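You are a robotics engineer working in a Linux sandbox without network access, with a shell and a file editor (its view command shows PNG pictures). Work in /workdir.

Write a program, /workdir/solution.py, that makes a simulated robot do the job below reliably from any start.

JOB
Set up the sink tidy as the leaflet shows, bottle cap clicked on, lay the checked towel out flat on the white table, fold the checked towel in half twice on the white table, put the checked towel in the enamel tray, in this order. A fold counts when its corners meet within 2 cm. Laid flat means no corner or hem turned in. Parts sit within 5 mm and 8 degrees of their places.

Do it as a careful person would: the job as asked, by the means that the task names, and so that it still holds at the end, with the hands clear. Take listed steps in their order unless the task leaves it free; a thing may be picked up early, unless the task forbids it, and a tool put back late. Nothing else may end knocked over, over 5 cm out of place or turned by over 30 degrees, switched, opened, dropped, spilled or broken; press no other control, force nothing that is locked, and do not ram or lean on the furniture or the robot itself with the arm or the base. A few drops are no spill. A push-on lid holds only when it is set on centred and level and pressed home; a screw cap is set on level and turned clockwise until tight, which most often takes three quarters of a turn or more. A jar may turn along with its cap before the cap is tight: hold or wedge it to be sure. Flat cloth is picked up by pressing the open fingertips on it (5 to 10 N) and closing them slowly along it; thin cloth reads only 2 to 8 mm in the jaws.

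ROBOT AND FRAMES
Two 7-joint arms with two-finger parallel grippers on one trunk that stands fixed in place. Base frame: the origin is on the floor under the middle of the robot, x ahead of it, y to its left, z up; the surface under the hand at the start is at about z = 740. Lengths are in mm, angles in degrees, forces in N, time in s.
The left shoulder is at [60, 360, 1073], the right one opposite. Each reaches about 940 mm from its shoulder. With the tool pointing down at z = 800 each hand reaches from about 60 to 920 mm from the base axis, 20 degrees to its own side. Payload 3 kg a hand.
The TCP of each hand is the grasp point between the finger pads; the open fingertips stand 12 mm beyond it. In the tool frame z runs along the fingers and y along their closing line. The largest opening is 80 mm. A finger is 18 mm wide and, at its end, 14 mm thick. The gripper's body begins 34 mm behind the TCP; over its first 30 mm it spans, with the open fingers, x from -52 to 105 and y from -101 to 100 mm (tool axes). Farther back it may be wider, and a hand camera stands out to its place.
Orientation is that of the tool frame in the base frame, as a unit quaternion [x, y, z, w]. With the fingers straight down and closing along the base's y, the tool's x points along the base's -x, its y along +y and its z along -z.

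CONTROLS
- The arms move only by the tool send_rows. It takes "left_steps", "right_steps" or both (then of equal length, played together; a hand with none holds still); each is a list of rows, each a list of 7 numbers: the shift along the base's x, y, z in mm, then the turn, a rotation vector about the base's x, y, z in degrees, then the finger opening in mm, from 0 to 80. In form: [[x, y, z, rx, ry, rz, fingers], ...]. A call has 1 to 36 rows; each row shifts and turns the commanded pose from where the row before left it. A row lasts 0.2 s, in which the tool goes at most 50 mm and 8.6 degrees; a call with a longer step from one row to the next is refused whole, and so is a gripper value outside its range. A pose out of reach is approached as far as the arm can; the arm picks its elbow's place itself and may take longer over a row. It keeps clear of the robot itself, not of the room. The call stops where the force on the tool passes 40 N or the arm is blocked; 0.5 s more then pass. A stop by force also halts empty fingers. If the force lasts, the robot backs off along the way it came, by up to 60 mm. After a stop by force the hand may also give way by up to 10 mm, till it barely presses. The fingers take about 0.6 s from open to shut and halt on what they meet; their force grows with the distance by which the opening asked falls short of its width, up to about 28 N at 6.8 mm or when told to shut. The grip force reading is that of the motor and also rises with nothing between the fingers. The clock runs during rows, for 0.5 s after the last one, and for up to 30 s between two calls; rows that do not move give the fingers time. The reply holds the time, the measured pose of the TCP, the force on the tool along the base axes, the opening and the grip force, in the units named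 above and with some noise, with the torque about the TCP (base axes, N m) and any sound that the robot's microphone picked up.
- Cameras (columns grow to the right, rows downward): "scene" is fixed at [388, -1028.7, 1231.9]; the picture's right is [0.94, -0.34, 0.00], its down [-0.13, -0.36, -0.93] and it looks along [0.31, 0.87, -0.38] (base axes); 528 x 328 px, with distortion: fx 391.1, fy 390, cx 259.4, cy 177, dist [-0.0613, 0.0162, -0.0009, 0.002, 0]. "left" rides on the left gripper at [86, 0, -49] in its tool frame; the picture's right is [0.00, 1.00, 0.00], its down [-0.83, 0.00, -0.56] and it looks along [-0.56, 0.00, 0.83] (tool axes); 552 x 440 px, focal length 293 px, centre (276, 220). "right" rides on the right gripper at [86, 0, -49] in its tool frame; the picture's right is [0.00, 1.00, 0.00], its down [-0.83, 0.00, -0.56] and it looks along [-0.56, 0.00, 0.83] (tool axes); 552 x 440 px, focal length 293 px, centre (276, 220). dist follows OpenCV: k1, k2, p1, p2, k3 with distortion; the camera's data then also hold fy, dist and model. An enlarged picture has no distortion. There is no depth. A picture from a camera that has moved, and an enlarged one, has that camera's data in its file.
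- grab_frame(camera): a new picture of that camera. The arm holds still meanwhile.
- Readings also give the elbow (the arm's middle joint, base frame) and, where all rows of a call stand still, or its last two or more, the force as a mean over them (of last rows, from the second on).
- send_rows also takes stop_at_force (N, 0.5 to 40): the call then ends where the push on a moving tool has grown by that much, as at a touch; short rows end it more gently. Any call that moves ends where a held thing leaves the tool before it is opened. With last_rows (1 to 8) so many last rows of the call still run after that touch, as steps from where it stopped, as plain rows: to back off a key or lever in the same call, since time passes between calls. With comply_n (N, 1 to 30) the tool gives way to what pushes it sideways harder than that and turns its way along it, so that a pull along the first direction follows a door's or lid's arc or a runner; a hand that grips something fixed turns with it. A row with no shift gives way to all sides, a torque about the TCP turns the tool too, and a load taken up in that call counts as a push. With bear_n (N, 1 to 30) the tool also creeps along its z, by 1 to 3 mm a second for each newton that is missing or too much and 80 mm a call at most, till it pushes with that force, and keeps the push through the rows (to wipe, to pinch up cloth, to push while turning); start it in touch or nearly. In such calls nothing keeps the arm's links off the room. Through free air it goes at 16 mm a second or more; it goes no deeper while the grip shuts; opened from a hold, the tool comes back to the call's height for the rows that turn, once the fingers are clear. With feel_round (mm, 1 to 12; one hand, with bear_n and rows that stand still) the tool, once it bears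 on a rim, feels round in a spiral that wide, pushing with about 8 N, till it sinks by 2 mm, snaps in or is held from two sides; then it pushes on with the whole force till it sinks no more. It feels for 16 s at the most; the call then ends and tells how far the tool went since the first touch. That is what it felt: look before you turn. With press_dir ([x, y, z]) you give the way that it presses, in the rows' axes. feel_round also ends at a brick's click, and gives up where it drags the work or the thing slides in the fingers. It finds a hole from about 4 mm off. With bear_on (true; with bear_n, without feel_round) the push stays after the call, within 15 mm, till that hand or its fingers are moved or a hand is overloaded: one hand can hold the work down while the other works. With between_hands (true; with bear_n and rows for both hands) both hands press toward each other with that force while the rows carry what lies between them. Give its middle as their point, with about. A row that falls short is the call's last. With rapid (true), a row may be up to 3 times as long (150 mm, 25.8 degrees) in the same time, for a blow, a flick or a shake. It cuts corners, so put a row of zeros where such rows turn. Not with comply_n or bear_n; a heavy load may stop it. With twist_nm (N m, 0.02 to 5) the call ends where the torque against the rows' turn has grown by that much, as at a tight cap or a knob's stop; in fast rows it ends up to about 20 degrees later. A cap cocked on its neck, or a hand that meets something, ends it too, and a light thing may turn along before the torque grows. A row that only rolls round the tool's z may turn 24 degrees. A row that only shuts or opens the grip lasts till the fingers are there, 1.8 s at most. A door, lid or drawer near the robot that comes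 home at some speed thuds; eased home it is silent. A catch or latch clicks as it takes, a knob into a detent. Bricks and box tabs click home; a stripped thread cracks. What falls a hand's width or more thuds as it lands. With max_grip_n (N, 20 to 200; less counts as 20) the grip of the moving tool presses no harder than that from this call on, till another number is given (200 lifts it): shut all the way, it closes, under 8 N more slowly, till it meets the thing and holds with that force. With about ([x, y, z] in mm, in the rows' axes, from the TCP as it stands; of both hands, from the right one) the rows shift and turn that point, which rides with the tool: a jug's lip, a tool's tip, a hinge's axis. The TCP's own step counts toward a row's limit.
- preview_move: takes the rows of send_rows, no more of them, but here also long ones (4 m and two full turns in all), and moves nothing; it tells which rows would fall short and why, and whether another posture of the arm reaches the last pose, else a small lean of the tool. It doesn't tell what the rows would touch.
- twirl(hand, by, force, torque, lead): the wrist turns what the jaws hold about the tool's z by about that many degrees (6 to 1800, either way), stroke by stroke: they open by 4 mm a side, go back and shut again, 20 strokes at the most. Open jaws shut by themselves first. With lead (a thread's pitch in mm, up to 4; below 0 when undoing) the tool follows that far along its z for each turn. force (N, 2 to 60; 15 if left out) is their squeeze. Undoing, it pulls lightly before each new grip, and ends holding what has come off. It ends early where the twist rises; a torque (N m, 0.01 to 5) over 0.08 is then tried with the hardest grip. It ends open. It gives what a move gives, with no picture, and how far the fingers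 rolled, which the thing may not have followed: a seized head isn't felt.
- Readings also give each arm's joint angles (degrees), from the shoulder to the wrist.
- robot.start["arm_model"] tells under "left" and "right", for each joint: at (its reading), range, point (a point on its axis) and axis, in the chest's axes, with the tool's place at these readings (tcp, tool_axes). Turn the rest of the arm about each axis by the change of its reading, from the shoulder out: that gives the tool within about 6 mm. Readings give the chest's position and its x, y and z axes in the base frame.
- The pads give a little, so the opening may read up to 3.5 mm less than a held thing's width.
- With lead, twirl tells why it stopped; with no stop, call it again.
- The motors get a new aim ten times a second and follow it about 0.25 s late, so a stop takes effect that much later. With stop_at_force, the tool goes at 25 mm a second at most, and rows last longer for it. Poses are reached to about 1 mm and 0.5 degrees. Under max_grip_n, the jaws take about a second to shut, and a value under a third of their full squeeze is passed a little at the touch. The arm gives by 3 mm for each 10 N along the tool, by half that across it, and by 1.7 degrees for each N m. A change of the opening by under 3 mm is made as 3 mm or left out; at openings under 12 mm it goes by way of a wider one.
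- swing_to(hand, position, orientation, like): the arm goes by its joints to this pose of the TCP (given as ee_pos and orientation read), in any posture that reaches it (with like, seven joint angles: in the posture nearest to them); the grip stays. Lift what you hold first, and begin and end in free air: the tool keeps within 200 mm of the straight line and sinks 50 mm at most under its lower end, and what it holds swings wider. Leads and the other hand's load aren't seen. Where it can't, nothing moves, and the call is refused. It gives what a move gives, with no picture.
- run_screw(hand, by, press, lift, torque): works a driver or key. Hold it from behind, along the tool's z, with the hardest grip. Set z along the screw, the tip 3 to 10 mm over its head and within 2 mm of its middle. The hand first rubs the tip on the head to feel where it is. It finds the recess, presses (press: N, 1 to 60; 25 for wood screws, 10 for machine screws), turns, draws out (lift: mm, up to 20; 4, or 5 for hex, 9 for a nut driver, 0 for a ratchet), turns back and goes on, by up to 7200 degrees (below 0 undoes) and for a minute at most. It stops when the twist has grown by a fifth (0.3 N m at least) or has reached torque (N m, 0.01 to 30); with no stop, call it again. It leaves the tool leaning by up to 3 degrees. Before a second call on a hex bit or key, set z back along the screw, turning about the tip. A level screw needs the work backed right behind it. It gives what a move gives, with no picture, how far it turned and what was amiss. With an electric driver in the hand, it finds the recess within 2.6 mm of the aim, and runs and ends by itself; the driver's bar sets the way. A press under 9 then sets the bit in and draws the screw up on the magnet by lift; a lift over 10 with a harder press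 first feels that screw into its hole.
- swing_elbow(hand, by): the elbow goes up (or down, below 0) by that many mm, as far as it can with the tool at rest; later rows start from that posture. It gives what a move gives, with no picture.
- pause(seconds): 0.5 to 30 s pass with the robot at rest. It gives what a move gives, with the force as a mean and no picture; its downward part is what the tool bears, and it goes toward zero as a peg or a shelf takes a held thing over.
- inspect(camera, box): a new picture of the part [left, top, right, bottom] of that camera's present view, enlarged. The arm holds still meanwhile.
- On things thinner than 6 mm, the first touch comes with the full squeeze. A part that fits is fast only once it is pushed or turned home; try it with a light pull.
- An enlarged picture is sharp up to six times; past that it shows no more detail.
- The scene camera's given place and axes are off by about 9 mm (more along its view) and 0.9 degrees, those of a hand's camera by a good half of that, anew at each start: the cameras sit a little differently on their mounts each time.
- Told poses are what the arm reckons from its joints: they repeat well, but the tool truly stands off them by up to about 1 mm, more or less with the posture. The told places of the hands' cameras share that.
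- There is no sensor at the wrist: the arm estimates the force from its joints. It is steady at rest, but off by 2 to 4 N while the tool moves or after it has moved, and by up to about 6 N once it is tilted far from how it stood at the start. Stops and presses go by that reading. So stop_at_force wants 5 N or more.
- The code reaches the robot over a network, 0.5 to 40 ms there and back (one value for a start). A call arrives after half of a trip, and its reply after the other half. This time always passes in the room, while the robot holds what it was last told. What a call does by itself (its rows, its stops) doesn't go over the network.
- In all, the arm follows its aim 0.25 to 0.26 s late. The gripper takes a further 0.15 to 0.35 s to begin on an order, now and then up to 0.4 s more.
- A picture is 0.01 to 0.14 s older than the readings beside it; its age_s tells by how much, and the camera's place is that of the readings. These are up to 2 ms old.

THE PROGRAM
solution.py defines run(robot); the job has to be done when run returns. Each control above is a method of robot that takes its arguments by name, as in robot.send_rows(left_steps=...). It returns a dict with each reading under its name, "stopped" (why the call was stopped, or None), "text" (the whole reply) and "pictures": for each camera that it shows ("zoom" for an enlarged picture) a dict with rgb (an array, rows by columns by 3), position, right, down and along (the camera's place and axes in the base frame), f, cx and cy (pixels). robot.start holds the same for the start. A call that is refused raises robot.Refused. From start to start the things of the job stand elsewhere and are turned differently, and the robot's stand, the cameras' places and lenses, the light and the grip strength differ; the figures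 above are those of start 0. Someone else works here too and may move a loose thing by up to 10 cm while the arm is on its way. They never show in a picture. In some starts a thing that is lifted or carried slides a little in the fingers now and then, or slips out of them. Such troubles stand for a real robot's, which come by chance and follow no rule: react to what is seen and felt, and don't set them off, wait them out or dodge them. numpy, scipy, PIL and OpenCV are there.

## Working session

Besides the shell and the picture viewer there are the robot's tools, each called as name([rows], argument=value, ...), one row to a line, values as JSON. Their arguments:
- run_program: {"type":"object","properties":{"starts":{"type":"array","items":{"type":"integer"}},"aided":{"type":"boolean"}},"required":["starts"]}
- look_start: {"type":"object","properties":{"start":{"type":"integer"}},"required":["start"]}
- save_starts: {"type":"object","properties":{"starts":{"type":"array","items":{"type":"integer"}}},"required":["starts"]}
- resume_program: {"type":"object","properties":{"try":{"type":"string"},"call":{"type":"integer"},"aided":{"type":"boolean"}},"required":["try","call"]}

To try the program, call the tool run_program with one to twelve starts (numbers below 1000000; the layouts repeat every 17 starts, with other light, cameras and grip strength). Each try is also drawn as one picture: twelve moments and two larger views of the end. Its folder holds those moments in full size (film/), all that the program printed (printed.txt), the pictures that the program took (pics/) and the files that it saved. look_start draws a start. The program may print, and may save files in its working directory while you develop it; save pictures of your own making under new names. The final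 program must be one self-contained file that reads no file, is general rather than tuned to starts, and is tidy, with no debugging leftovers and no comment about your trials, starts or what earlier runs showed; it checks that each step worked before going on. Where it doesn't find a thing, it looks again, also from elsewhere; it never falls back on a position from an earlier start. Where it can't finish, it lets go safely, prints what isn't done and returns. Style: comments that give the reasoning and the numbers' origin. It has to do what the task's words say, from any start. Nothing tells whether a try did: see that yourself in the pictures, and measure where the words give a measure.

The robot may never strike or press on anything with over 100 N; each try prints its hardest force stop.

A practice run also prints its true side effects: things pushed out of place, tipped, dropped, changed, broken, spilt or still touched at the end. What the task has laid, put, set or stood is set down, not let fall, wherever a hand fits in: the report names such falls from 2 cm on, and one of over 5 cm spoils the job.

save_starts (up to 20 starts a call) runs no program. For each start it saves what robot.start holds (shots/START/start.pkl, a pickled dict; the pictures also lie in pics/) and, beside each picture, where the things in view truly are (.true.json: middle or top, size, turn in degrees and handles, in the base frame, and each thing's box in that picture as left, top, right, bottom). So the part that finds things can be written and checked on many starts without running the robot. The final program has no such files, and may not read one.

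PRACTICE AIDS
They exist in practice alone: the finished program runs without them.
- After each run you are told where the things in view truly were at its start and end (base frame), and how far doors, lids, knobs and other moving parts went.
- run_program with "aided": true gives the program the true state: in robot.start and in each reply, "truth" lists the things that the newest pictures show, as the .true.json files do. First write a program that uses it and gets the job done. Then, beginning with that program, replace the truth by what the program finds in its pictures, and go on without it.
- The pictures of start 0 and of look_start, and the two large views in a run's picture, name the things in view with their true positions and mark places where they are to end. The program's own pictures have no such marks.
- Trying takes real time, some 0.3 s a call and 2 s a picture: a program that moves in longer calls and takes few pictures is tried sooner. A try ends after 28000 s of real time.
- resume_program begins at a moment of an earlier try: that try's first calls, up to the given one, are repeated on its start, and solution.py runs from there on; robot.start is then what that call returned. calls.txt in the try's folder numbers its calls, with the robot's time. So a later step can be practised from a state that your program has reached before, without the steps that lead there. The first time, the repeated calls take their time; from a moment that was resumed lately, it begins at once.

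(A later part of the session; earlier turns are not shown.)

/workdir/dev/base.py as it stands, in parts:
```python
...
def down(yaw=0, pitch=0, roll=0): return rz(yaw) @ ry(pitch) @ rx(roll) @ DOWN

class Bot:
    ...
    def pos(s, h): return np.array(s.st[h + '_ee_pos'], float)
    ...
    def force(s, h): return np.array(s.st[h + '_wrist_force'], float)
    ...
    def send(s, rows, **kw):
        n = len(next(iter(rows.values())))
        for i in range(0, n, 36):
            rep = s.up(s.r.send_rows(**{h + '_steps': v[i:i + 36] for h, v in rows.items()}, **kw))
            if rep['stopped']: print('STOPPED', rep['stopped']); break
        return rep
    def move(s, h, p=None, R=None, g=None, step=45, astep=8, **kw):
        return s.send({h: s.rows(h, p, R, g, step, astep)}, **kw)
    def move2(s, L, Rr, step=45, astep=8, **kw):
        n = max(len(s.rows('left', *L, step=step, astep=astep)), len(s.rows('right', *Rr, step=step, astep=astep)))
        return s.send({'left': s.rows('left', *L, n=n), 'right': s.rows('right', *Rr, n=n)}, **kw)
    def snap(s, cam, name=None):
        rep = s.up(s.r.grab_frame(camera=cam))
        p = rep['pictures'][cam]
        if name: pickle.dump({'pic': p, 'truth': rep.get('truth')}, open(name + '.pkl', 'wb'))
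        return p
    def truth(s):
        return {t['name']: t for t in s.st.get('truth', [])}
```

run_program(starts=[0], aided=true)

```text
start 0: the program ran to its end; ended at 5 s after 11 calls; force stops 0; side effects: none; picture: runs/003_start0/film.png
truly, at the start (base frame, mm): sink tidy middle [501.0, -283.0, 756.0], turned 154.0 degrees; dish sponge middle [700.0, -323.0, 769.0], turned -46.0 degrees; brush cup middle [405.0, -141.0, 773.0], turned -103.0 degrees; pot brush middle [437.0, -440.0, 790.0], turned 97.0 degrees; soap bottle middle [525.0, -425.0, 797.0], turned -146.0 degrees; bottle cap middle [484.0, -151.0, 753.0], turned 22.0 degrees; checked towel middle [543.0, 118.0, 753.0], its own corners [[408.0, -19.0, 741.0], [729.0, 38.0, 741.0], [683.0, 244.0, 741.0], [356.0, 197.0, 741.0]], 39% lying open; white table top [675.0, 70.0, 740.0], turned 90.0 degrees; towel tray top [580.0, 492.0, 744.0], turned -73.0 degrees; sink tidy leaflet middle [865.0, -258.0, 873.0], turned -86.0 degrees; enamel tray middle [580.0, 492.0, 754.0], turned -73.0 degrees
truly, at the end (base frame, mm): sink tidy middle [501.0, -283.0, 756.0], turned 154.0 degrees; dish sponge middle [700.0, -323.0, 769.0], turned -46.0 degrees; brush cup middle [405.0, -141.0, 773.0], turned -103.0 degrees; pot brush middle [437.0, -440.0, 790.0], turned 97.0 degrees; soap bottle middle [525.0, -425.0, 797.0], turned -146.0 degrees; bottle cap middle [484.0, -151.0, 753.0], turned 22.0 degrees; checked towel middle [543.0, 118.0, 753.0], its own corners [[408.0, -19.0, 741.0], [729.0, 38.0, 741.0], [683.0, 244.0, 741.0], [356.0, 197.0, 741.0]], 39% lying open; white table top [675.0, 70.0, 740.0], turned 90.0 degrees; towel tray top [580.0, 492.0,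 744.0], turned -73.0 degrees
 1398.0]
right joints allow a turn about the tool's z of: [110.0, -230.0]
chest position: [0.0, -0.0, 1073.1]
chest axes: [[1.0, -0.0001, -0.0002], [0.0001, 1.0, -0.0001], [0.0002, 0.0001, 1.0]]
dict_keys(['stopped', 'text', 'time_s', 'left_ee_pos', 'left_orientation', 'left_wrist_force', 'left_torque', 'left_grip_width', 'left_grasp_force', 'left_joint angles', 'left_elbow', 'right_ee_pos', 'right_orientation', 'right_wrist_force', 'right_torque', 'right_grip_width', 'right_grasp_force', 'right_joint angles', 'right_elbow', "right joints allow a turn about the tool's z of", 'chest position', 'chest axes', 'truth', 'pictures']) dict_keys([])
1.90 times; it has an f, cx and cy of its own {'position': array([ 500.6, -259.8, 1088. ]), 'right': array([-0.0012,  1.    ,  0.0014]), 'down': array([ 5.132e-01, -6.000e-04,  8.582e-01]), 'along': array([ 0.8582,  0.0016, -0.5132]), 'f': 557.0, 'cx': 277.9, 'cy': 229.5, 'age_s': 0.025} (440, 552, 3)
time_s: 3.5
left_ee_pos: [482.4, 237.0, 993.4]
left_orientation: [0.0, 1.0, 0.0, 0.0]
left_wrist_force: [-1.4, 0.3, 0.5]
left_torque: [-0.21, -0.08, 0.09]
left_grip_width: 80.2
left_grasp_force: 0.1
left_joint angles: [9.6, -12.3, 6.6, 144.8, 1.9, 47.5, 14.8]
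left_elbow: [71.1, 349.1, 1398.9]
right_ee_pos: [480.4, -300.0, 1100.6]
right_orientation: [0.0, 0.957, 0.0, -0.291]
right_wrist_force: [1.1, 0.8, -0.2]
right_torque: [0.0, 0.06, 0.14]
right_grip_width: 80.2
right_grasp_force: 0.0
right_joint angles: [6.7, -0.6, -0.5, 112.8, 3.5, 101.4, 5.9]
right_elbow: [139.1, -351.0, 1390.1]
right joints allow a turn about the tool's z of: [110.0, -210.0]
chest position: [-0.3, -0.1, 1073.1]
chest axes: [[1.0, 0.0, 0.0001], [0.0, 1.0, 0.0], [-0.0001, 0.0, 1.0]]
time_s: 5.1
left_ee_pos: [539.9, 129.7, 1099.9]
left_orientation: [0.001, 0.957, 0.002, -0.291]
left_wrist_force: [-2.0, -0.1, 0.0]
left_torque: [-0.16, 0.13, 0.07]
left_grip_width: 80.2
left_grasp_force: 0.0
left_joint angles: [12.8, 17.4, 9.4, 89.8, 9.6, 104.6, 22.2]
left_elbow: [225.1, 308.8, 1350.0]
right_ee_pos: [480.3, -299.8, 1100.7]
right_orientation: [0.0, 0.957, -0.001, -0.292]
right_wrist_force: [0.2, 0.2, -0.8]
right_torque: [0.07, 0.06, 0.12]
right_grip_width: 80.2
right_grasp_force: 0.1
right_joint angles: [6.8, -0.6, -0.5, 112.8, 3.5, 101.5, 5.9]
right_elbow: [139.1, -351.0, 1390.1]
left joints allow a turn about the tool's z of: [240.0, -100.0]
chest position: [-0.3, -0.0, 1073.1]
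chest axes: [[1.0, 0.0, 0.0001], [0.0, 1.0, -0.0001], [-0.0001, 0.0001, 1.0]]
```

```bash
cd /workdir; ls runs/003_start0 runs/003_start0/*/; cat runs/003_start0/calls.txt; cat runs/003_start0/printed.txt | head -20 | cut -c1-1500
```

```text
runs/003_start0:
calls.txt
film
film.png
pics
printed.txt
solution.py

runs/003_start0/film/:
00_0s.png
01_0s.png
02_5s.png
03_5s.png
04_5s.png
05_5s.png
06_5s.png
07_5s.png
08_5s.png
09_5s.png
10_5s.png
11_5s.png

runs/003_start0/pics/:
000_left.json
000_left.png
000_right.json
000_right.png
000_scene.json
000_scene.png
002_right.json
002_right.png
003_zoom.json
003_zoom.png
005_right.json
005_right.png
006_zoom.json
006_zoom.png
009_left.json
009_left.png
010_scene.json
010_scene.png
011_zoom.json
011_zoom.png
012_zoom.json
012_zoom.png
1 1.3 s send_rows
2 1.4 s grab_frame
3 1.4 s inspect
4 3.5 s send_rows
5 3.5 s grab_frame
6 3.5 s inspect
7 5.1 s send_rows
8 5.1 s grab_frame
9 5.1 s grab_frame
10 5.1 s inspect
11 5.1 s inspect
<class 'list'> [{'name': 'sink tidy', 'centre': [501.0, -283.0, 756.0], 'size': [156.0, 110.0, 32.0], 'yaw': 154.0, 'tilt': 0, 'foot_top_z': [740.0, 772.0]}, {'name': 'dish sponge', 'centre': [700.0, -323.0, 769.0], 'size': [84.0, 23.0, 58.0], 'yaw': -46.0, 'tilt': 0, 'foot_top_z': [740.0, 798.0]}, {'name': 'brush cup', 'centre': [405.0, -141.0, 773.0], 'size': [54.0, 54.0, 66.0], 'yaw': -103.0, 'tilt': 0, 'foot_top_z': [740.0, 806.0]}, {'name': 'pot brush', 'centre': [437.0, -440.0, 790.0], 'size': [42.0, 42.0, 101.0], 'yaw': 97.0, 'tilt': 0, 'foot_top_z': [740.0, 841.0]}, {'name': 'soap bottle', 'centre': [525.0, -425.0, 797.0], 'size': [54.0, 54.0, 114.0], 'yaw': -146.0, 'tilt': 0, 'foot_top_z': [740.0, 854.0]}, {'name': 'bottle cap', 'centre': [484.0, -151.0, 753.0], 'size': [30.0, 30.0, 27.0], 'yaw':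 22.0, 'tilt': 0, 'foot_top_z': [740.0, 767.0]}, {'name': 'checked towel', 'centre': [543.0, 118.0, 753.0], 'corners': [[356.0, 204.0, 755.0], [408.0, -19.0, 741.0], [729.0, 38.0, 741.0], [683.0, 244.0, 741.0]], 'top_z': 781.0, 'own_corners': [[408.0, -19.0, 741.0], [729.0, 38.0, 741.0], [683.0, 244.0, 741.0], [356.0, 197.0, 741.0]], 'lies_open': 0.39}, {'name': 'white table', 'top': [675.0, 70.0, 740.0], 'size': [1190.0, 730.0], 'yaw': 90.0}, {'name': 'towel tray', 'top': [580.0, 492.0, 744.0], 'size': [229.0, 314.0], 'yaw': -73.0}, {'name': 'sink tidy leaflet', 'centre': [865.0, -258.0, 873.0], 'size': [420.0, 193.0, 265.0], 'yaw': -86.0, 'tilt': 0, 'foot_top_z': [740.0, 10
time_s: 1.3
left_ee_pos: [482.7, 237.0, 993.2]
left_orientation: [-0.001, 1.0, 0.0, -0.001]
left_wrist_force: [-0.6, 1.0, -0.3]
left_torque: [-0.22, -0.03, 0.02]
left_grip_width: 80.2
left_grasp_force: 0.1
left_joint angles: [9.6, -12.3, 6.6, 144.8, 1.9, 47.5, 14.8]
left_elbow: [71.1, 349.1, 1398.9]
right_ee_pos: [599.4, -259.6, 1079.6]
right_orientation: [0.0, 0.976, 0.001, 0.216]
right_wrist_force: [1.6, -0.4, -2.8]
right_torque: [0.1, 0.0, -0.04]
right_grip_width: 80.2
right_grasp_force: 0.0
right_joint angles: [7.0, -9.9, 3.9, 137.1, -8.1, 28.4, 17.3]
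right_elbow: [85.9, -351.0, 1398.0]
right joints allow a turn about the tool's z of: [110.0, -230.0]
chest position: [0.0, -0.0, 1073.1]
```

View /workdir/runs/003_start0/film.png

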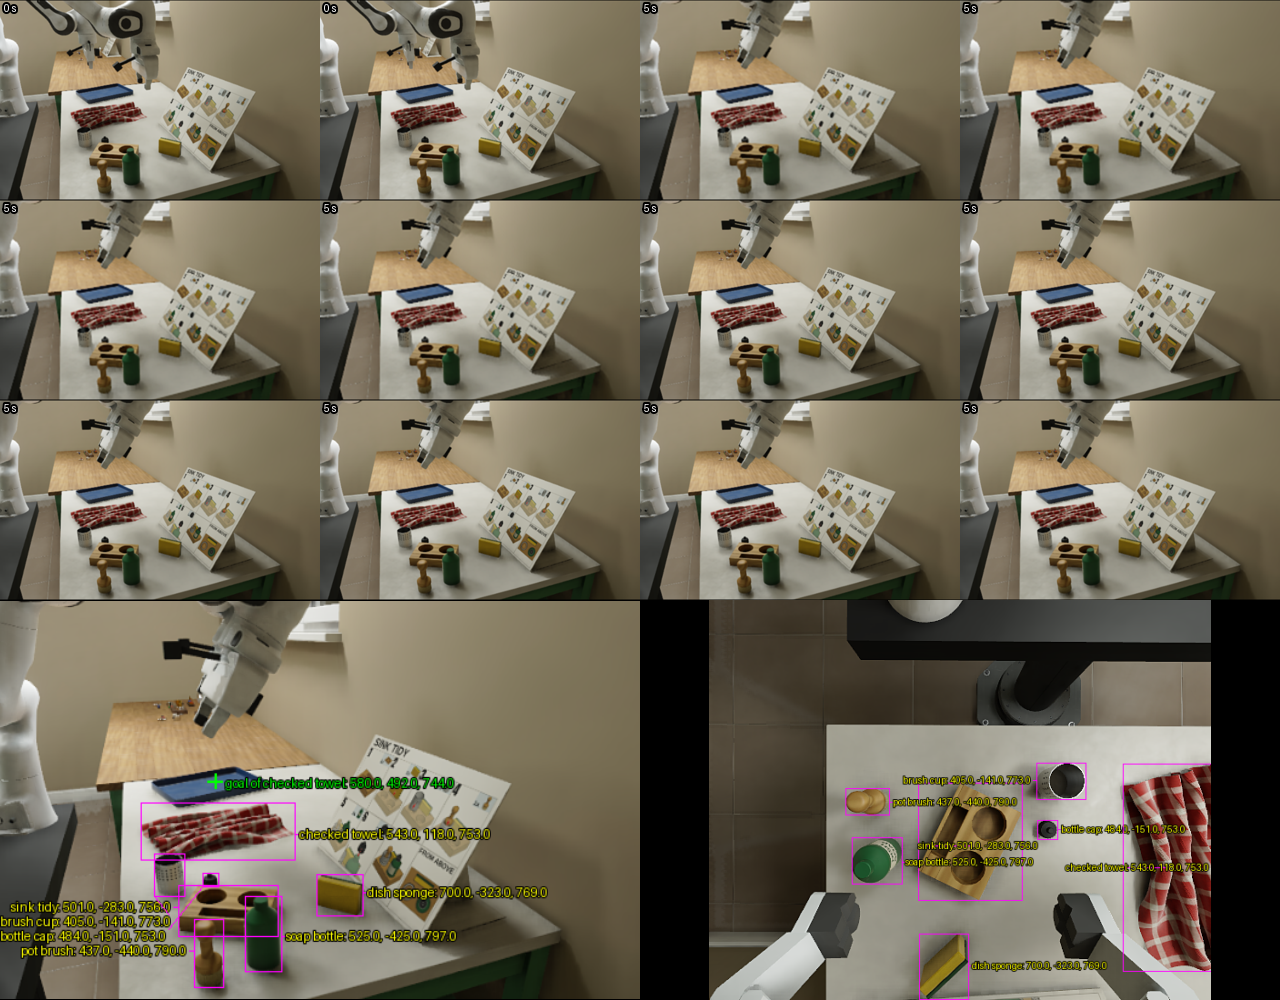

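```bash
cd /workdir; python3 -c "
import cv2,numpy as np
d='runs/003_start0/pics/'
a=cv2.imread(d+'003_zoom.png')[::-1,::-1]
b=cv2.imread(d+'011_zoom.png')
cv2.imwrite('tmp/a.png',cv2.resize(a,None,fx=2,fy=2,interpolation=cv2.INTER_CUBIC))
cv2.imwrite('tmp/b.png',cv2.resize(b,None,fx=3,fy=3,interpolation=cv2.INTER_CUBIC))
c=np.hstack([cv2.imread(d+'006_zoom.png'),cv2.imread(d+'009_left.png')])
cv2.imwrite('tmp/c.png',cv2.resize(c,None,fx=1.5,fy=1.5,interpolation=cv2.INTER_CUBIC))
"
```

```text
(no output)
```

View /workdir/tmp/a.png

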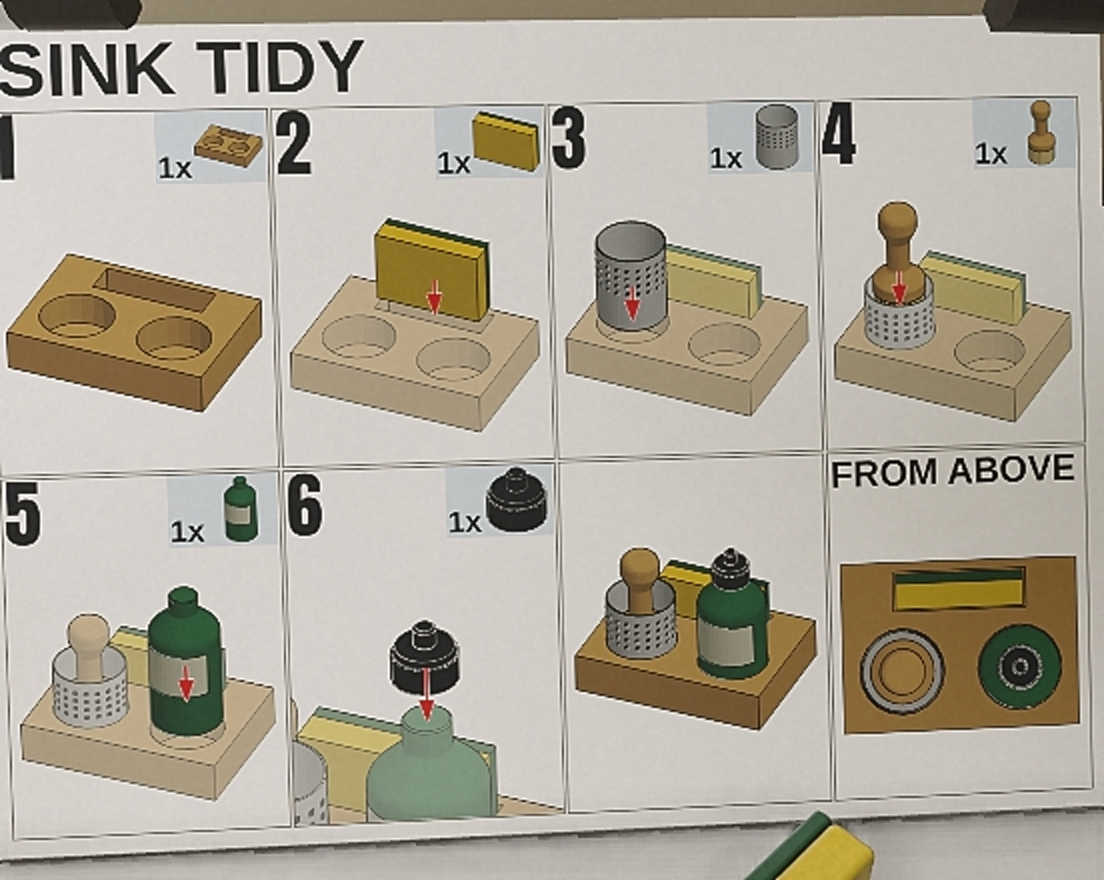

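View /workdir/tmp/b.png

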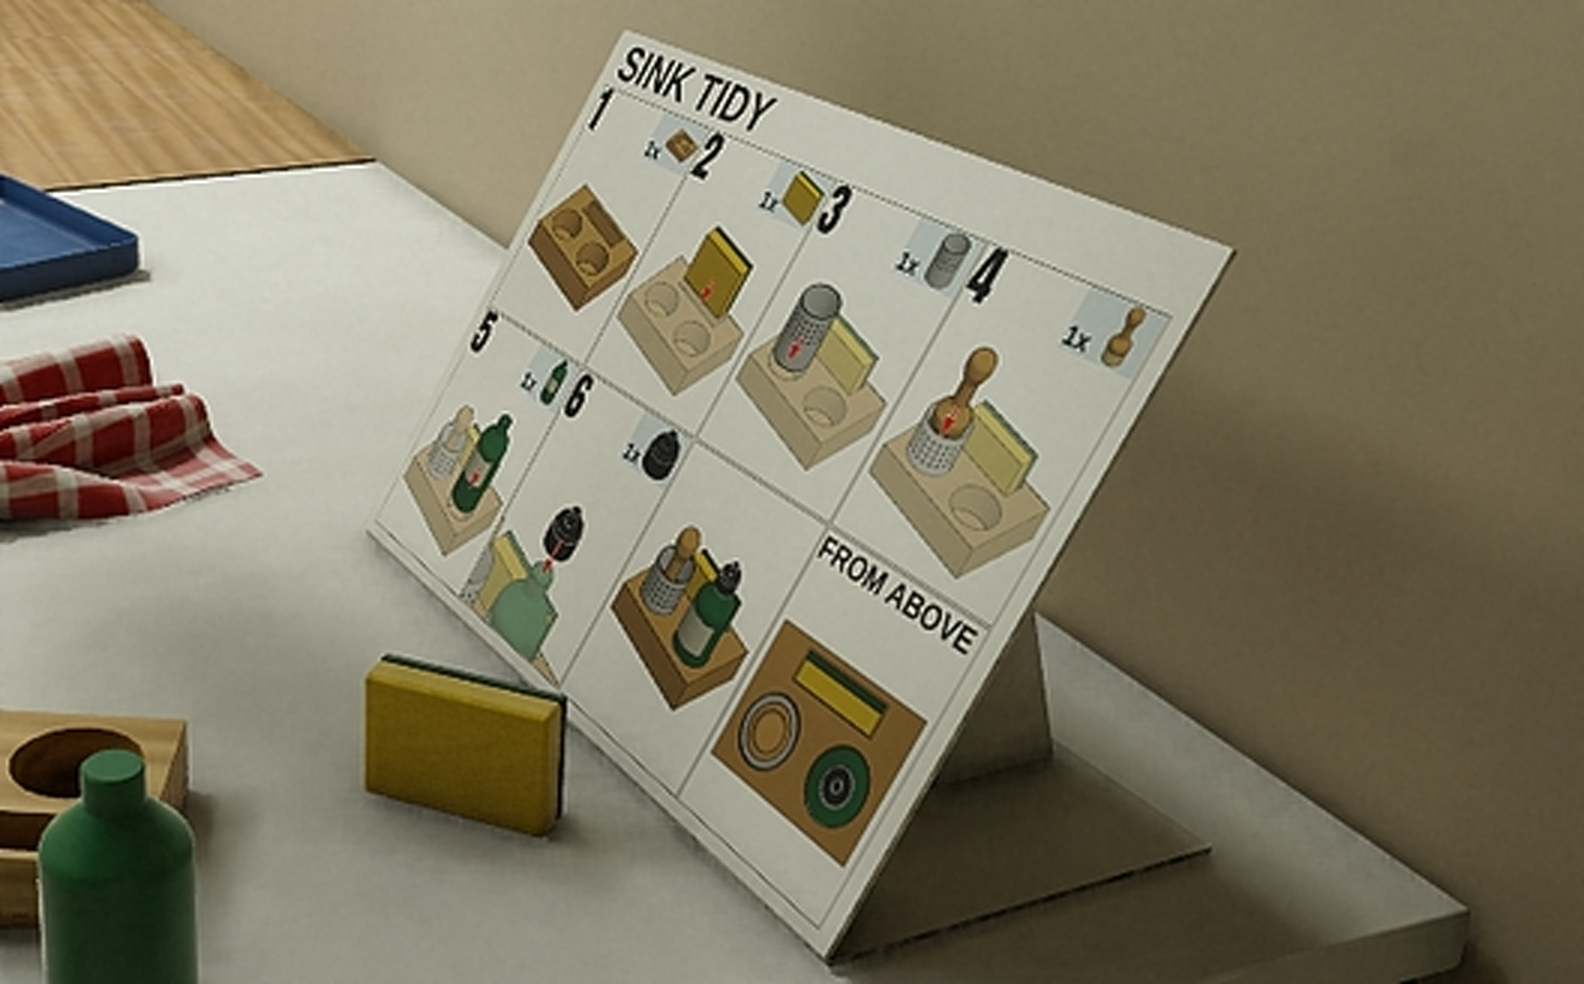

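View /workdir/tmp/c.png

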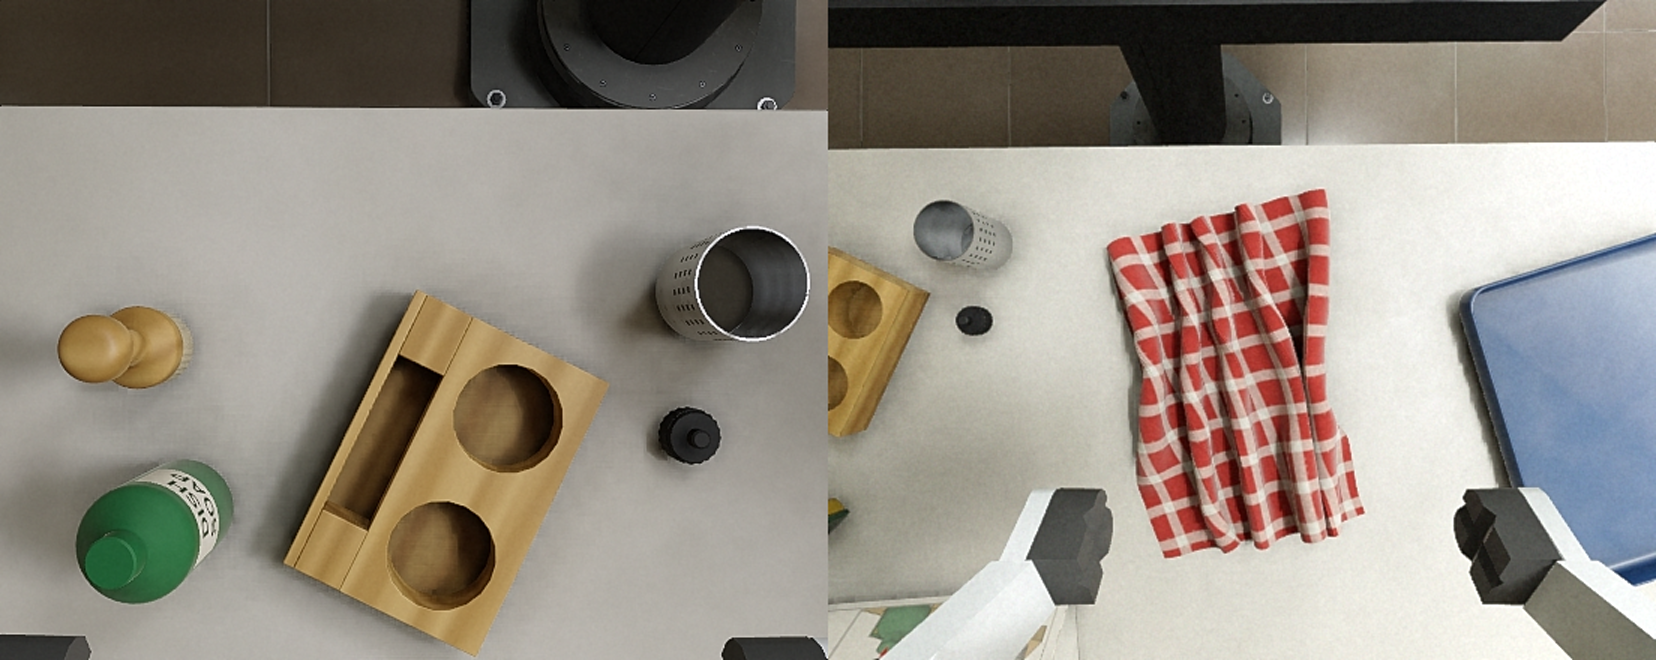

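```bash
cd /workdir; cat >> dev/base.py <<'EOF'
    def say(s, tag, h=None):
        hs = [h] if h else ['left', 'right']
        print(f"[{s.st['time_s']:.1f}] {tag}:", '; '.join(f"{k} p={s.pos(k).tolist()} F={s.force(k).tolist()} w={s.st[k+'_grip_width']} g={s.st[k+'_grasp_force']}" for k in hs), s.st['stopped'] or '')
    def towel(s, tag=''):
        t = s.truth().get('checked towel')
        print('   towel', tag, t and (t['own_corners'], t['top_z'], t['lies_open']))
        return t and np.array(t['own_corners'])
    def pinch(s, h, xy, yaw, w=36, f=7, pitch=0):
        s.move(h, [*xy, 800], down(yaw, pitch), w)
        s.move(h, [*xy, 765])
        s.move(h, [*xy, 745], stop_at_force=5, step=4); s.say('touch', h)
        n = 10
        rows = [[0] * 6 + [w]] * 3 + [[0] * 6 + [float(x)] for x in np.linspace(w, 0, n + 1)[1:]] + [[0] * 7] * 2
        s.grip[h] = 0
        s.send({h: rows}, bear_n=f); s.say('pinched', h)
EOF
cat > dev/e2.py <<'EOF'
def run(robot):
    b = Bot(robot)
    c = b.towel()
    ex = c[1] - c[0]; ex = ex[:2] / np.linalg.norm(ex[:2]); ey = np.array([-ex[1], ex[0]])
    a = np.degrees(np.arctan2(ex[1], ex[0]))
    pr = c[1][:2] - 25 * ex + 15 * ey
    pl = c[2][:2] - 25 * ex - 15 * ey
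    b.move2(([*pl + [0, 80], 950], down(a - 90)), ([*pr, 950], down(a + 90)))
    b.say('above')
    b.pinch('right', pr, a + 90)
    b.snap('right'); b.towel()
    b.move('right', b.pos('right') + [0, 0, 40], step=10); b.say('lift')
    b.snap('right'); b.towel()
    b.move('right', b.pos('right') + [-20, -60, 0], step=10); b.say('lift')
    b.snap('left'); c = b.towel()
    pl = c[2][:2] - 25 * ex - 15 * ey
    b.pinch('left', pl, a - 90)
    b.snap('left'); b.towel()
    b.move('left', b.pos('left') + [0, 0, 40], step=10); b.say('lift')
    b.snap('left'); b.towel()
    b.move2(([600, 250, 1150], down(-90)), ([600, -50, 1150], down(90)), step=20); b.say('up')
    b.snap('scene'); b.towel()
    for i in range(4):
        b.move2((b.pos('left') + [0, 20, 0],), (b.pos('right') - [0, 20, 0],), step=10); b.say('stretch')
        b.snap('scene'); b.towel()
EOF
cat dev/base.py dev/e2.py > solution.py
```

```text
(no output)
```

run_program(starts=[0], aided=true)

```text
start 0: the program ran to its end; ended at 45 s after 27 calls; force stops 0; side effects: red towel is still touched; picture: runs/004_start0/film.png
truly, at the start (base frame, mm): sink tidy middle [501.0, -283.0, 756.0], turned 154.0 degrees; dish sponge middle [700.0, -323.0, 769.0], turned -46.0 degrees; brush cup middle [405.0, -141.0, 773.0], turned -103.0 degrees; pot brush middle [437.0, -440.0, 790.0], turned 97.0 degrees; soap bottle middle [525.0, -425.0, 797.0], turned -146.0 degrees; bottle cap middle [484.0, -151.0, 753.0], turned 22.0 degrees; checked towel middle [543.0, 118.0, 753.0], its own corners [[408.0, -19.0, 741.0], [729.0, 38.0, 741.0], [683.0, 244.0, 741.0], [356.0, 197.0, 741.0]], 39% lying open; white table top [675.0, 70.0, 740.0], turned 90.0 degrees; towel tray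 top [580.0, 492.0, 744.0], turned -73.0 degrees; sink tidy leaflet middle [865.0, -258.0, 873.0], turned -86.0 degrees; enamel tray middle [580.0, 492.0, 754.0], turned -73.0 degrees
truly, at the end (base frame, mm): sink tidy middle [501.0, -283.0, 756.0], turned 154.0 degrees; dish sponge middle [700.0, -323.0, 769.0], turned -46.0 degrees; brush cup middle [405.0, -141.0, 773.0], turned -103.0 degrees; pot brush middle [437.0, -440.0, 790.0], turned 97.0 degrees; soap bottle middle [525.0, -425.0, 797.0], turned -146.0 degrees; bottle cap middle [484.0, -151.0, 753.0], turned 22.0 degrees; checked towel middle [598.0, 101.0, 999.0], its own corners [[585.0, -156.0, 832.0], [609.0, -133.0, 1123.0], [625.0, 331.0, 1131.0], [597.0, 339.0, 834.0]], 12% lying open; white table top [675.0, 70.0, 740.0], turned 90.0 degrees; towel tray top [580.0, 492.0, 744.0], turned -73.0 degrees; enamel tray middle [580.0, 492.0, 754.0], turned -73.0 degrees; sink tidy leaflet middle [865.0, -258.0, 873.0], turned -86.0 degrees
244.0, 741.0], [356.0, 197.0, 741.0]], 793.0, 0.41)
[19.9] lift: left p=[660.6, 303.9, 950.2] F=[-1.6, 0.3, -0.3] w=80.2 g=0.1; right p=[680.8, -11.8, 787.7] F=[0.6, -0.6, -1.6] w=2.7 g=13.7 
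   towel  ([[416.0, -20.0, 741.0], [688.0, -15.0, 759.0], [683.0, 244.0, 741.0], [356.0, 197.0, 741.0]], 789.0, 0.43)
STOPPED stopped in row 5 (left hand): the force on the tool changed by as much as was asked; the commanded pose now lies on the row's line, as far along as the tool got
[24.4] touch: left p=[661.4, 224.7, 754.4] F=[-0.1, 0.5, 2.1] w=36.1 g=0.2 stopped in row 5 (left hand): the force on the tool changed by as much as was asked; the commanded pose now lies on the row's line, as far along as the tool got
[34.5] pinched: left p=[661.4, 224.1, 753.9] F=[-1.7, -1.7, 6.9] w=1.9 g=13.8 
   towel  ([[416.0, -20.0, 741.0], [688.0, -15.0, 759.0], [670.0, 247.0, 741.0], [371.0, 202.0, 741.0]], 789.0, 0.44)
[35.9] lift: left p=[661.2, 224.5, 790.1] F=[-0.4, -0.2, -2.1] w=1.9 g=13.7; right p=[681.0, -11.8, 787.8] F=[1.8, -0.6, -2.6] w=2.7 g=13.8 
   towel  ([[416.0, -20.0, 741.0], [688.0, -15.0, 759.0], [690.0, 230.0, 773.0], [370.0, 201.0, 741.0]], 791.0, 0.45)
[40.2] up: left p=[600.2, 249.7, 1149.9] F=[-0.7, -0.8, -0.4] w=1.9 g=14.0; right p=[599.2, -49.5, 1150.7] F=[2.0, 0.2, -1.5] w=2.7 g=13.6 
   towel  ([[577.0, -145.0, 844.0], [610.0, -54.0, 1124.0], [621.0, 255.0, 1132.0], [575.0, 259.0, 835.0]], 1151.0, 0.19)
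[41.9] stretch: left p=[600.2, 269.2, 1149.6] F=[-3.3, -2.0, 0.4] w=1.9 g=13.7; right p=[599.3, -69.5, 1150.4] F=[1.3, -0.6, -1.3] w=2.7 g=13.8 
   towel  ([[594.0, -154.0, 840.0], [610.0, -74.0, 1124.0], [622.0, 274.0, 1133.0], [597.0, 286.0, 835.0]], 1151.0, 0.2)
[42.9] stretch: left p=[600.0, 289.0, 1149.2] F=[-1.0, -2.3, 0.3] w=1.9 g=14.0; right p=[599.7, -88.9, 1149.8] F=[0.9, 0.3, -2.0] w=2.7 g=13.8 
   towel  ([[576.0, -154.0, 836.0], [611.0, -93.0, 1123.0], [624.0, 292.0, 1132.0], [598.0, 318.0, 837.0]], 1151.0, 0.2)
[43.8] stretch: left p=[600.0, 309.0, 1149.3] F=[0.5, -0.6, 0.1] w=1.9 g=14.1; right p=[599.4, -109.2, 1150.4] F=[1.0, -0.7, -1.2] w=2.7 g=13.9 
   towel  ([[577.0, -156.0, 835.0], [609.0, -113.0, 1123.0], [624.0, 312.0, 1131.0], [598.0, 333.0, 837.0]], 1152.0, 0.2)
[44.8] stretch: left p=[600.0, 329.2, 1149.0] F=[-2.1, 0.1, -1.1] w=1.9 g=14.1; right p=[599.4, -129.0, 1149.8] F=[1.2, -0.1, -1.7] w=2.7 g=13.8 
   towel  ([[585.0, -156.0, 832.0], [609.0, -133.0, 1123.0], [625.0, 331.0, 1131.0], [596.0, 340.0, 834.0]], 1151.0, 0.12)
```

```bash
cd /workdir; d=$(ls -d runs/* | tail -1); echo $d; cat $d/printed.txt
```

```text
runs/004_start0
   towel  ([[408.0, -19.0, 741.0], [729.0, 38.0, 741.0], [683.0, 244.0, 741.0], [356.0, 197.0, 741.0]], 781.0, 0.39)
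[3.9] above: left p=[660.6, 303.7, 950.3] F=[-1.8, 0.3, -0.3] w=80.2 g=0.2; right p=[701.2, 47.7, 950.2] F=[1.6, 0.0, -1.4] w=80.2 g=0.1 
STOPPED stopped in row 5 (right hand): the force on the tool changed by as much as was asked; the commanded pose now lies on the row's line, as far along as the tool got
[7.7] touch: right p=[702.2, 48.8, 753.9] F=[1.7, 0.6, -1.3] w=35.7 g=0.1 stopped in row 5 (right hand): the force on the tool changed by as much as was asked; the commanded pose now lies on the row's line, as far along as the tool got
[16.4] pinched: right p=[702.7, 49.2, 753.5] F=[-0.1, -0.7, 7.7] w=2.7 g=14.7 
   towel  ([[416.0, -20.0, 741.0], [719.0, 38.0, 741.0], [683.0, 244.0, 741.0], [356.0, 197.0, 741.0]], 781.0, 0.4)
[17.9] lift: left p=[660.5, 303.7, 950.3] F=[-1.6, 0.2, -0.2] w=80.2 g=0.0; right p=[701.6, 48.9, 787.9] F=[2.6, 0.4, -0.2] w=2.7 g=13.9 
   towel  ([[416.0, -20.0, 741.0], [708.0, 46.0, 759.0], [683.0, 244.0, 741.0], [356.0, 197.0, 741.0]], 793.0, 0.41)
[19.9] lift: left p=[660.6, 303.9, 950.2] F=[-1.6, 0.3, -0.3] w=80.2 g=0.1; right p=[680.8, -11.8, 787.7] F=[0.6, -0.6, -1.6] w=2.7 g=13.7 
   towel  ([[416.0, -20.0, 741.0], [688.0, -15.0, 759.0], [683.0, 244.0, 741.0], [356.0, 197.0, 741.0]], 789.0, 0.43)
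STOPPED stopped in row 5 (left hand): the force on the tool changed by as much as was asked; the commanded pose now lies on the row's line, as far along as the tool got
[24.4] touch: left p=[661.4, 224.7, 754.4] F=[-0.1, 0.5, 2.1] w=36.1 g=0.2 stopped in row 5 (left hand): the force on the tool changed by as much as was asked; the commanded pose now lies on the row's line, as far along as the tool got
[34.5] pinched: left p=[661.4, 224.1, 753.9] F=[-1.7, -1.7, 6.9] w=1.9 g=13.8 
   towel  ([[416.0, -20.0, 741.0], [688.0, -15.0, 759.0], [670.0, 247.0, 741.0], [371.0, 202.0, 741.0]], 789.0, 0.44)
[35.9] lift: left p=[661.2, 224.5, 790.1] F=[-0.4, -0.2, -2.1] w=1.9 g=13.7; right p=[681.0, -11.8, 787.8] F=[1.8, -0.6, -2.6] w=2.7 g=13.8 
   towel  ([[416.0, -20.0, 741.0], [688.0, -15.0, 759.0], [690.0, 230.0, 773.0], [370.0, 201.0, 741.0]], 791.0, 0.45)
[40.2] up: left p=[600.2, 249.7, 1149.9] F=[-0.7, -0.8, -0.4] w=1.9 g=14.0; right p=[599.2, -49.5, 1150.7] F=[2.0, 0.2, -1.5] w=2.7 g=13.6 
   towel  ([[577.0, -145.0, 844.0], [610.0, -54.0, 1124.0], [621.0, 255.0, 1132.0], [575.0, 259.0, 835.0]], 1151.0, 0.19)
[41.9] stretch: left p=[600.2, 269.2, 1149.6] F=[-3.3, -2.0, 0.4] w=1.9 g=13.7; right p=[599.3, -69.5, 1150.4] F=[1.3, -0.6, -1.3] w=2.7 g=13.8 
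   towel  ([[594.0, -154.0, 840.0], [610.0, -74.0, 1124.0], [622.0, 274.0, 1133.0], [597.0, 286.0, 835.0]], 1151.0, 0.2)
[42.9] stretch: left p=[600.0, 289.0, 1149.2] F=[-1.0, -2.3, 0.3] w=1.9 g=14.0; right p=[599.7, -88.9, 1149.8] F=[0.9, 0.3, -2.0] w=2.7 g=13.8 
   towel  ([[576.0, -154.0, 836.0], [611.0, -93.0, 1123.0], [624.0, 292.0, 1132.0], [598.0, 318.0, 837.0]], 1151.0, 0.2)
[43.8] stretch: left p=[600.0, 309.0, 1149.3] F=[0.5, -0.6, 0.1] w=1.9 g=14.1; right p=[599.4, -109.2, 1150.4] F=[1.0, -0.7, -1.2] w=2.7 g=13.9 
   towel  ([[577.0, -156.0, 835.0], [609.0, -113.0, 1123.0], [624.0, 312.0, 1131.0], [598.0, 333.0, 837.0]], 1152.0, 0.2)
[44.8] stretch: left p=[600.0, 329.2, 1149.0] F=[-2.1, 0.1, -1.1] w=1.9 g=14.1; right p=[599.4, -129.0, 1149.8] F=[1.2, -0.1, -1.7] w=2.7 g=13.8 
   towel  ([[585.0, -156.0, 832.0], [609.0, -133.0, 1123.0], [625.0, 331.0, 1131.0], [596.0, 340.0, 834.0]], 1151.0, 0.12)
```

View /workdir/runs/004_start0/film.png

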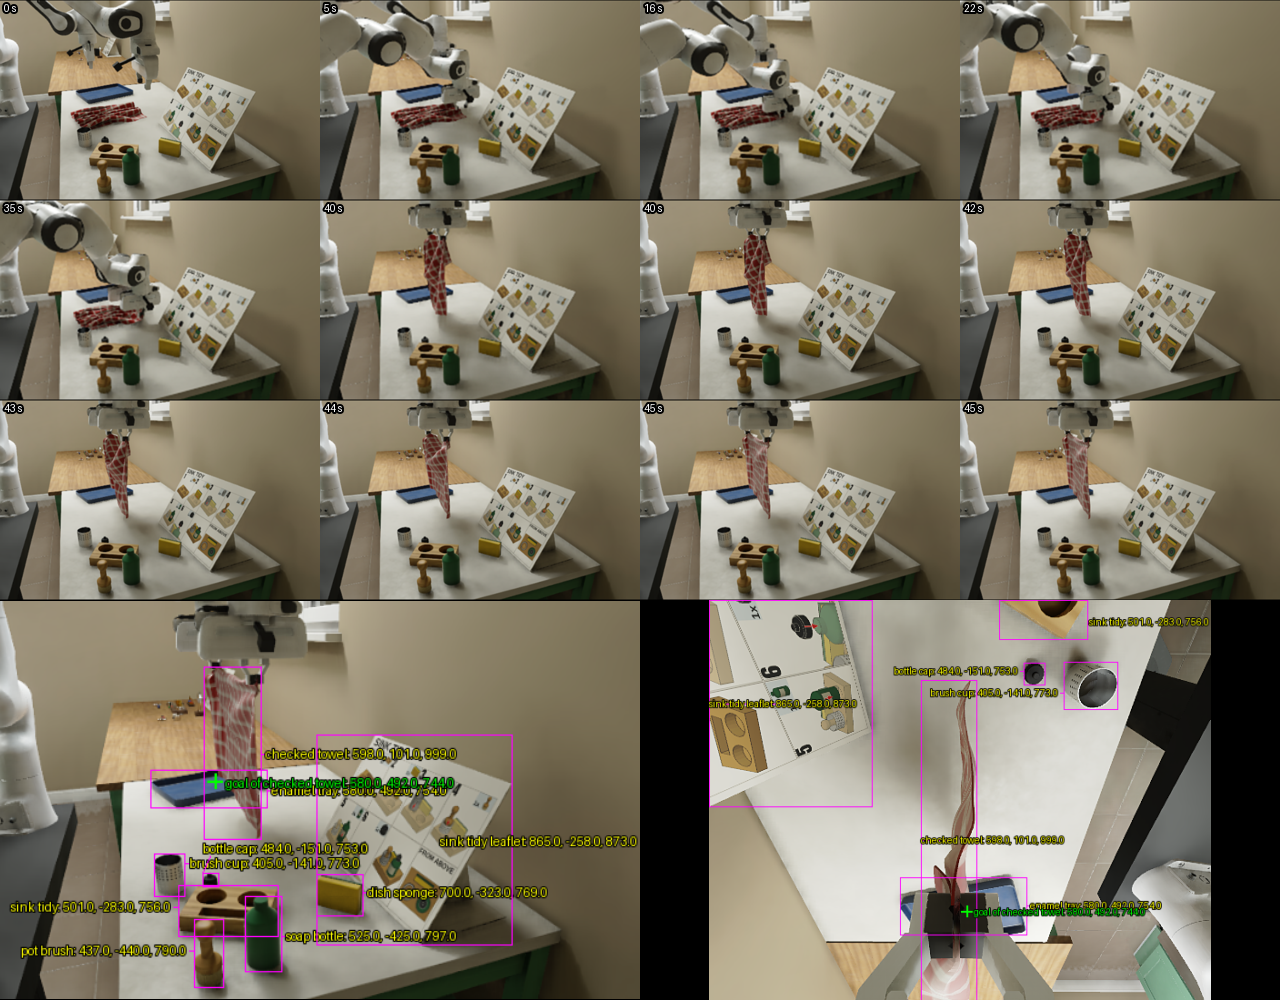

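```bash
cd /workdir; cat > dev/mont.py <<'EOF'
import sys,glob,cv2,numpy as np,os
# usage: mont.py rundir out [pattern] [cols] [scale] [from] [to]
d=sys.argv[1]; out=sys.argv[2]
pat=sys.argv[3] if len(sys.argv)>3 else '*'
cols=int(sys.argv[4]) if len(sys.argv)>4 else 3
sc=float(sys.argv[5]) if len(sys.argv)>5 else 1
lo=int(sys.argv[6]) if len(sys.argv)>6 else 1
hi=int(sys.argv[7]) if len(sys.argv)>7 else 9999
fs=[f for f in sorted(glob.glob(f'{d}/pics/{pat}.png')) if lo<=int(os.path.basename(f).split('_')[0])<=hi]
ims=[]
for f in fs:
    im=cv2.imread(f); c=np.zeros((440,552,3),np.uint8); h,w=min(440,im.shape[0]),min(552,im.shape[1]); c[:h,:w]=im[:h,:w]
    c=cv2.resize(c,None,fx=sc,fy=sc,interpolation=cv2.INTER_AREA)
    cv2.putText(c,os.path.basename(f)[:-4],(5,18),0,0.6,(0,255,255),2); ims.append(c)
while len(ims)%cols: ims.append(ims[0]*0)
cv2.imwrite(out,np.vstack([np.hstack(ims[i:i+cols]) for i in range(0,len(ims),cols)]))
print(len(fs))
EOF
python3 dev/mont.py runs/004_start0 tmp/a.png '*' 3 0.9
```

```text
10
```

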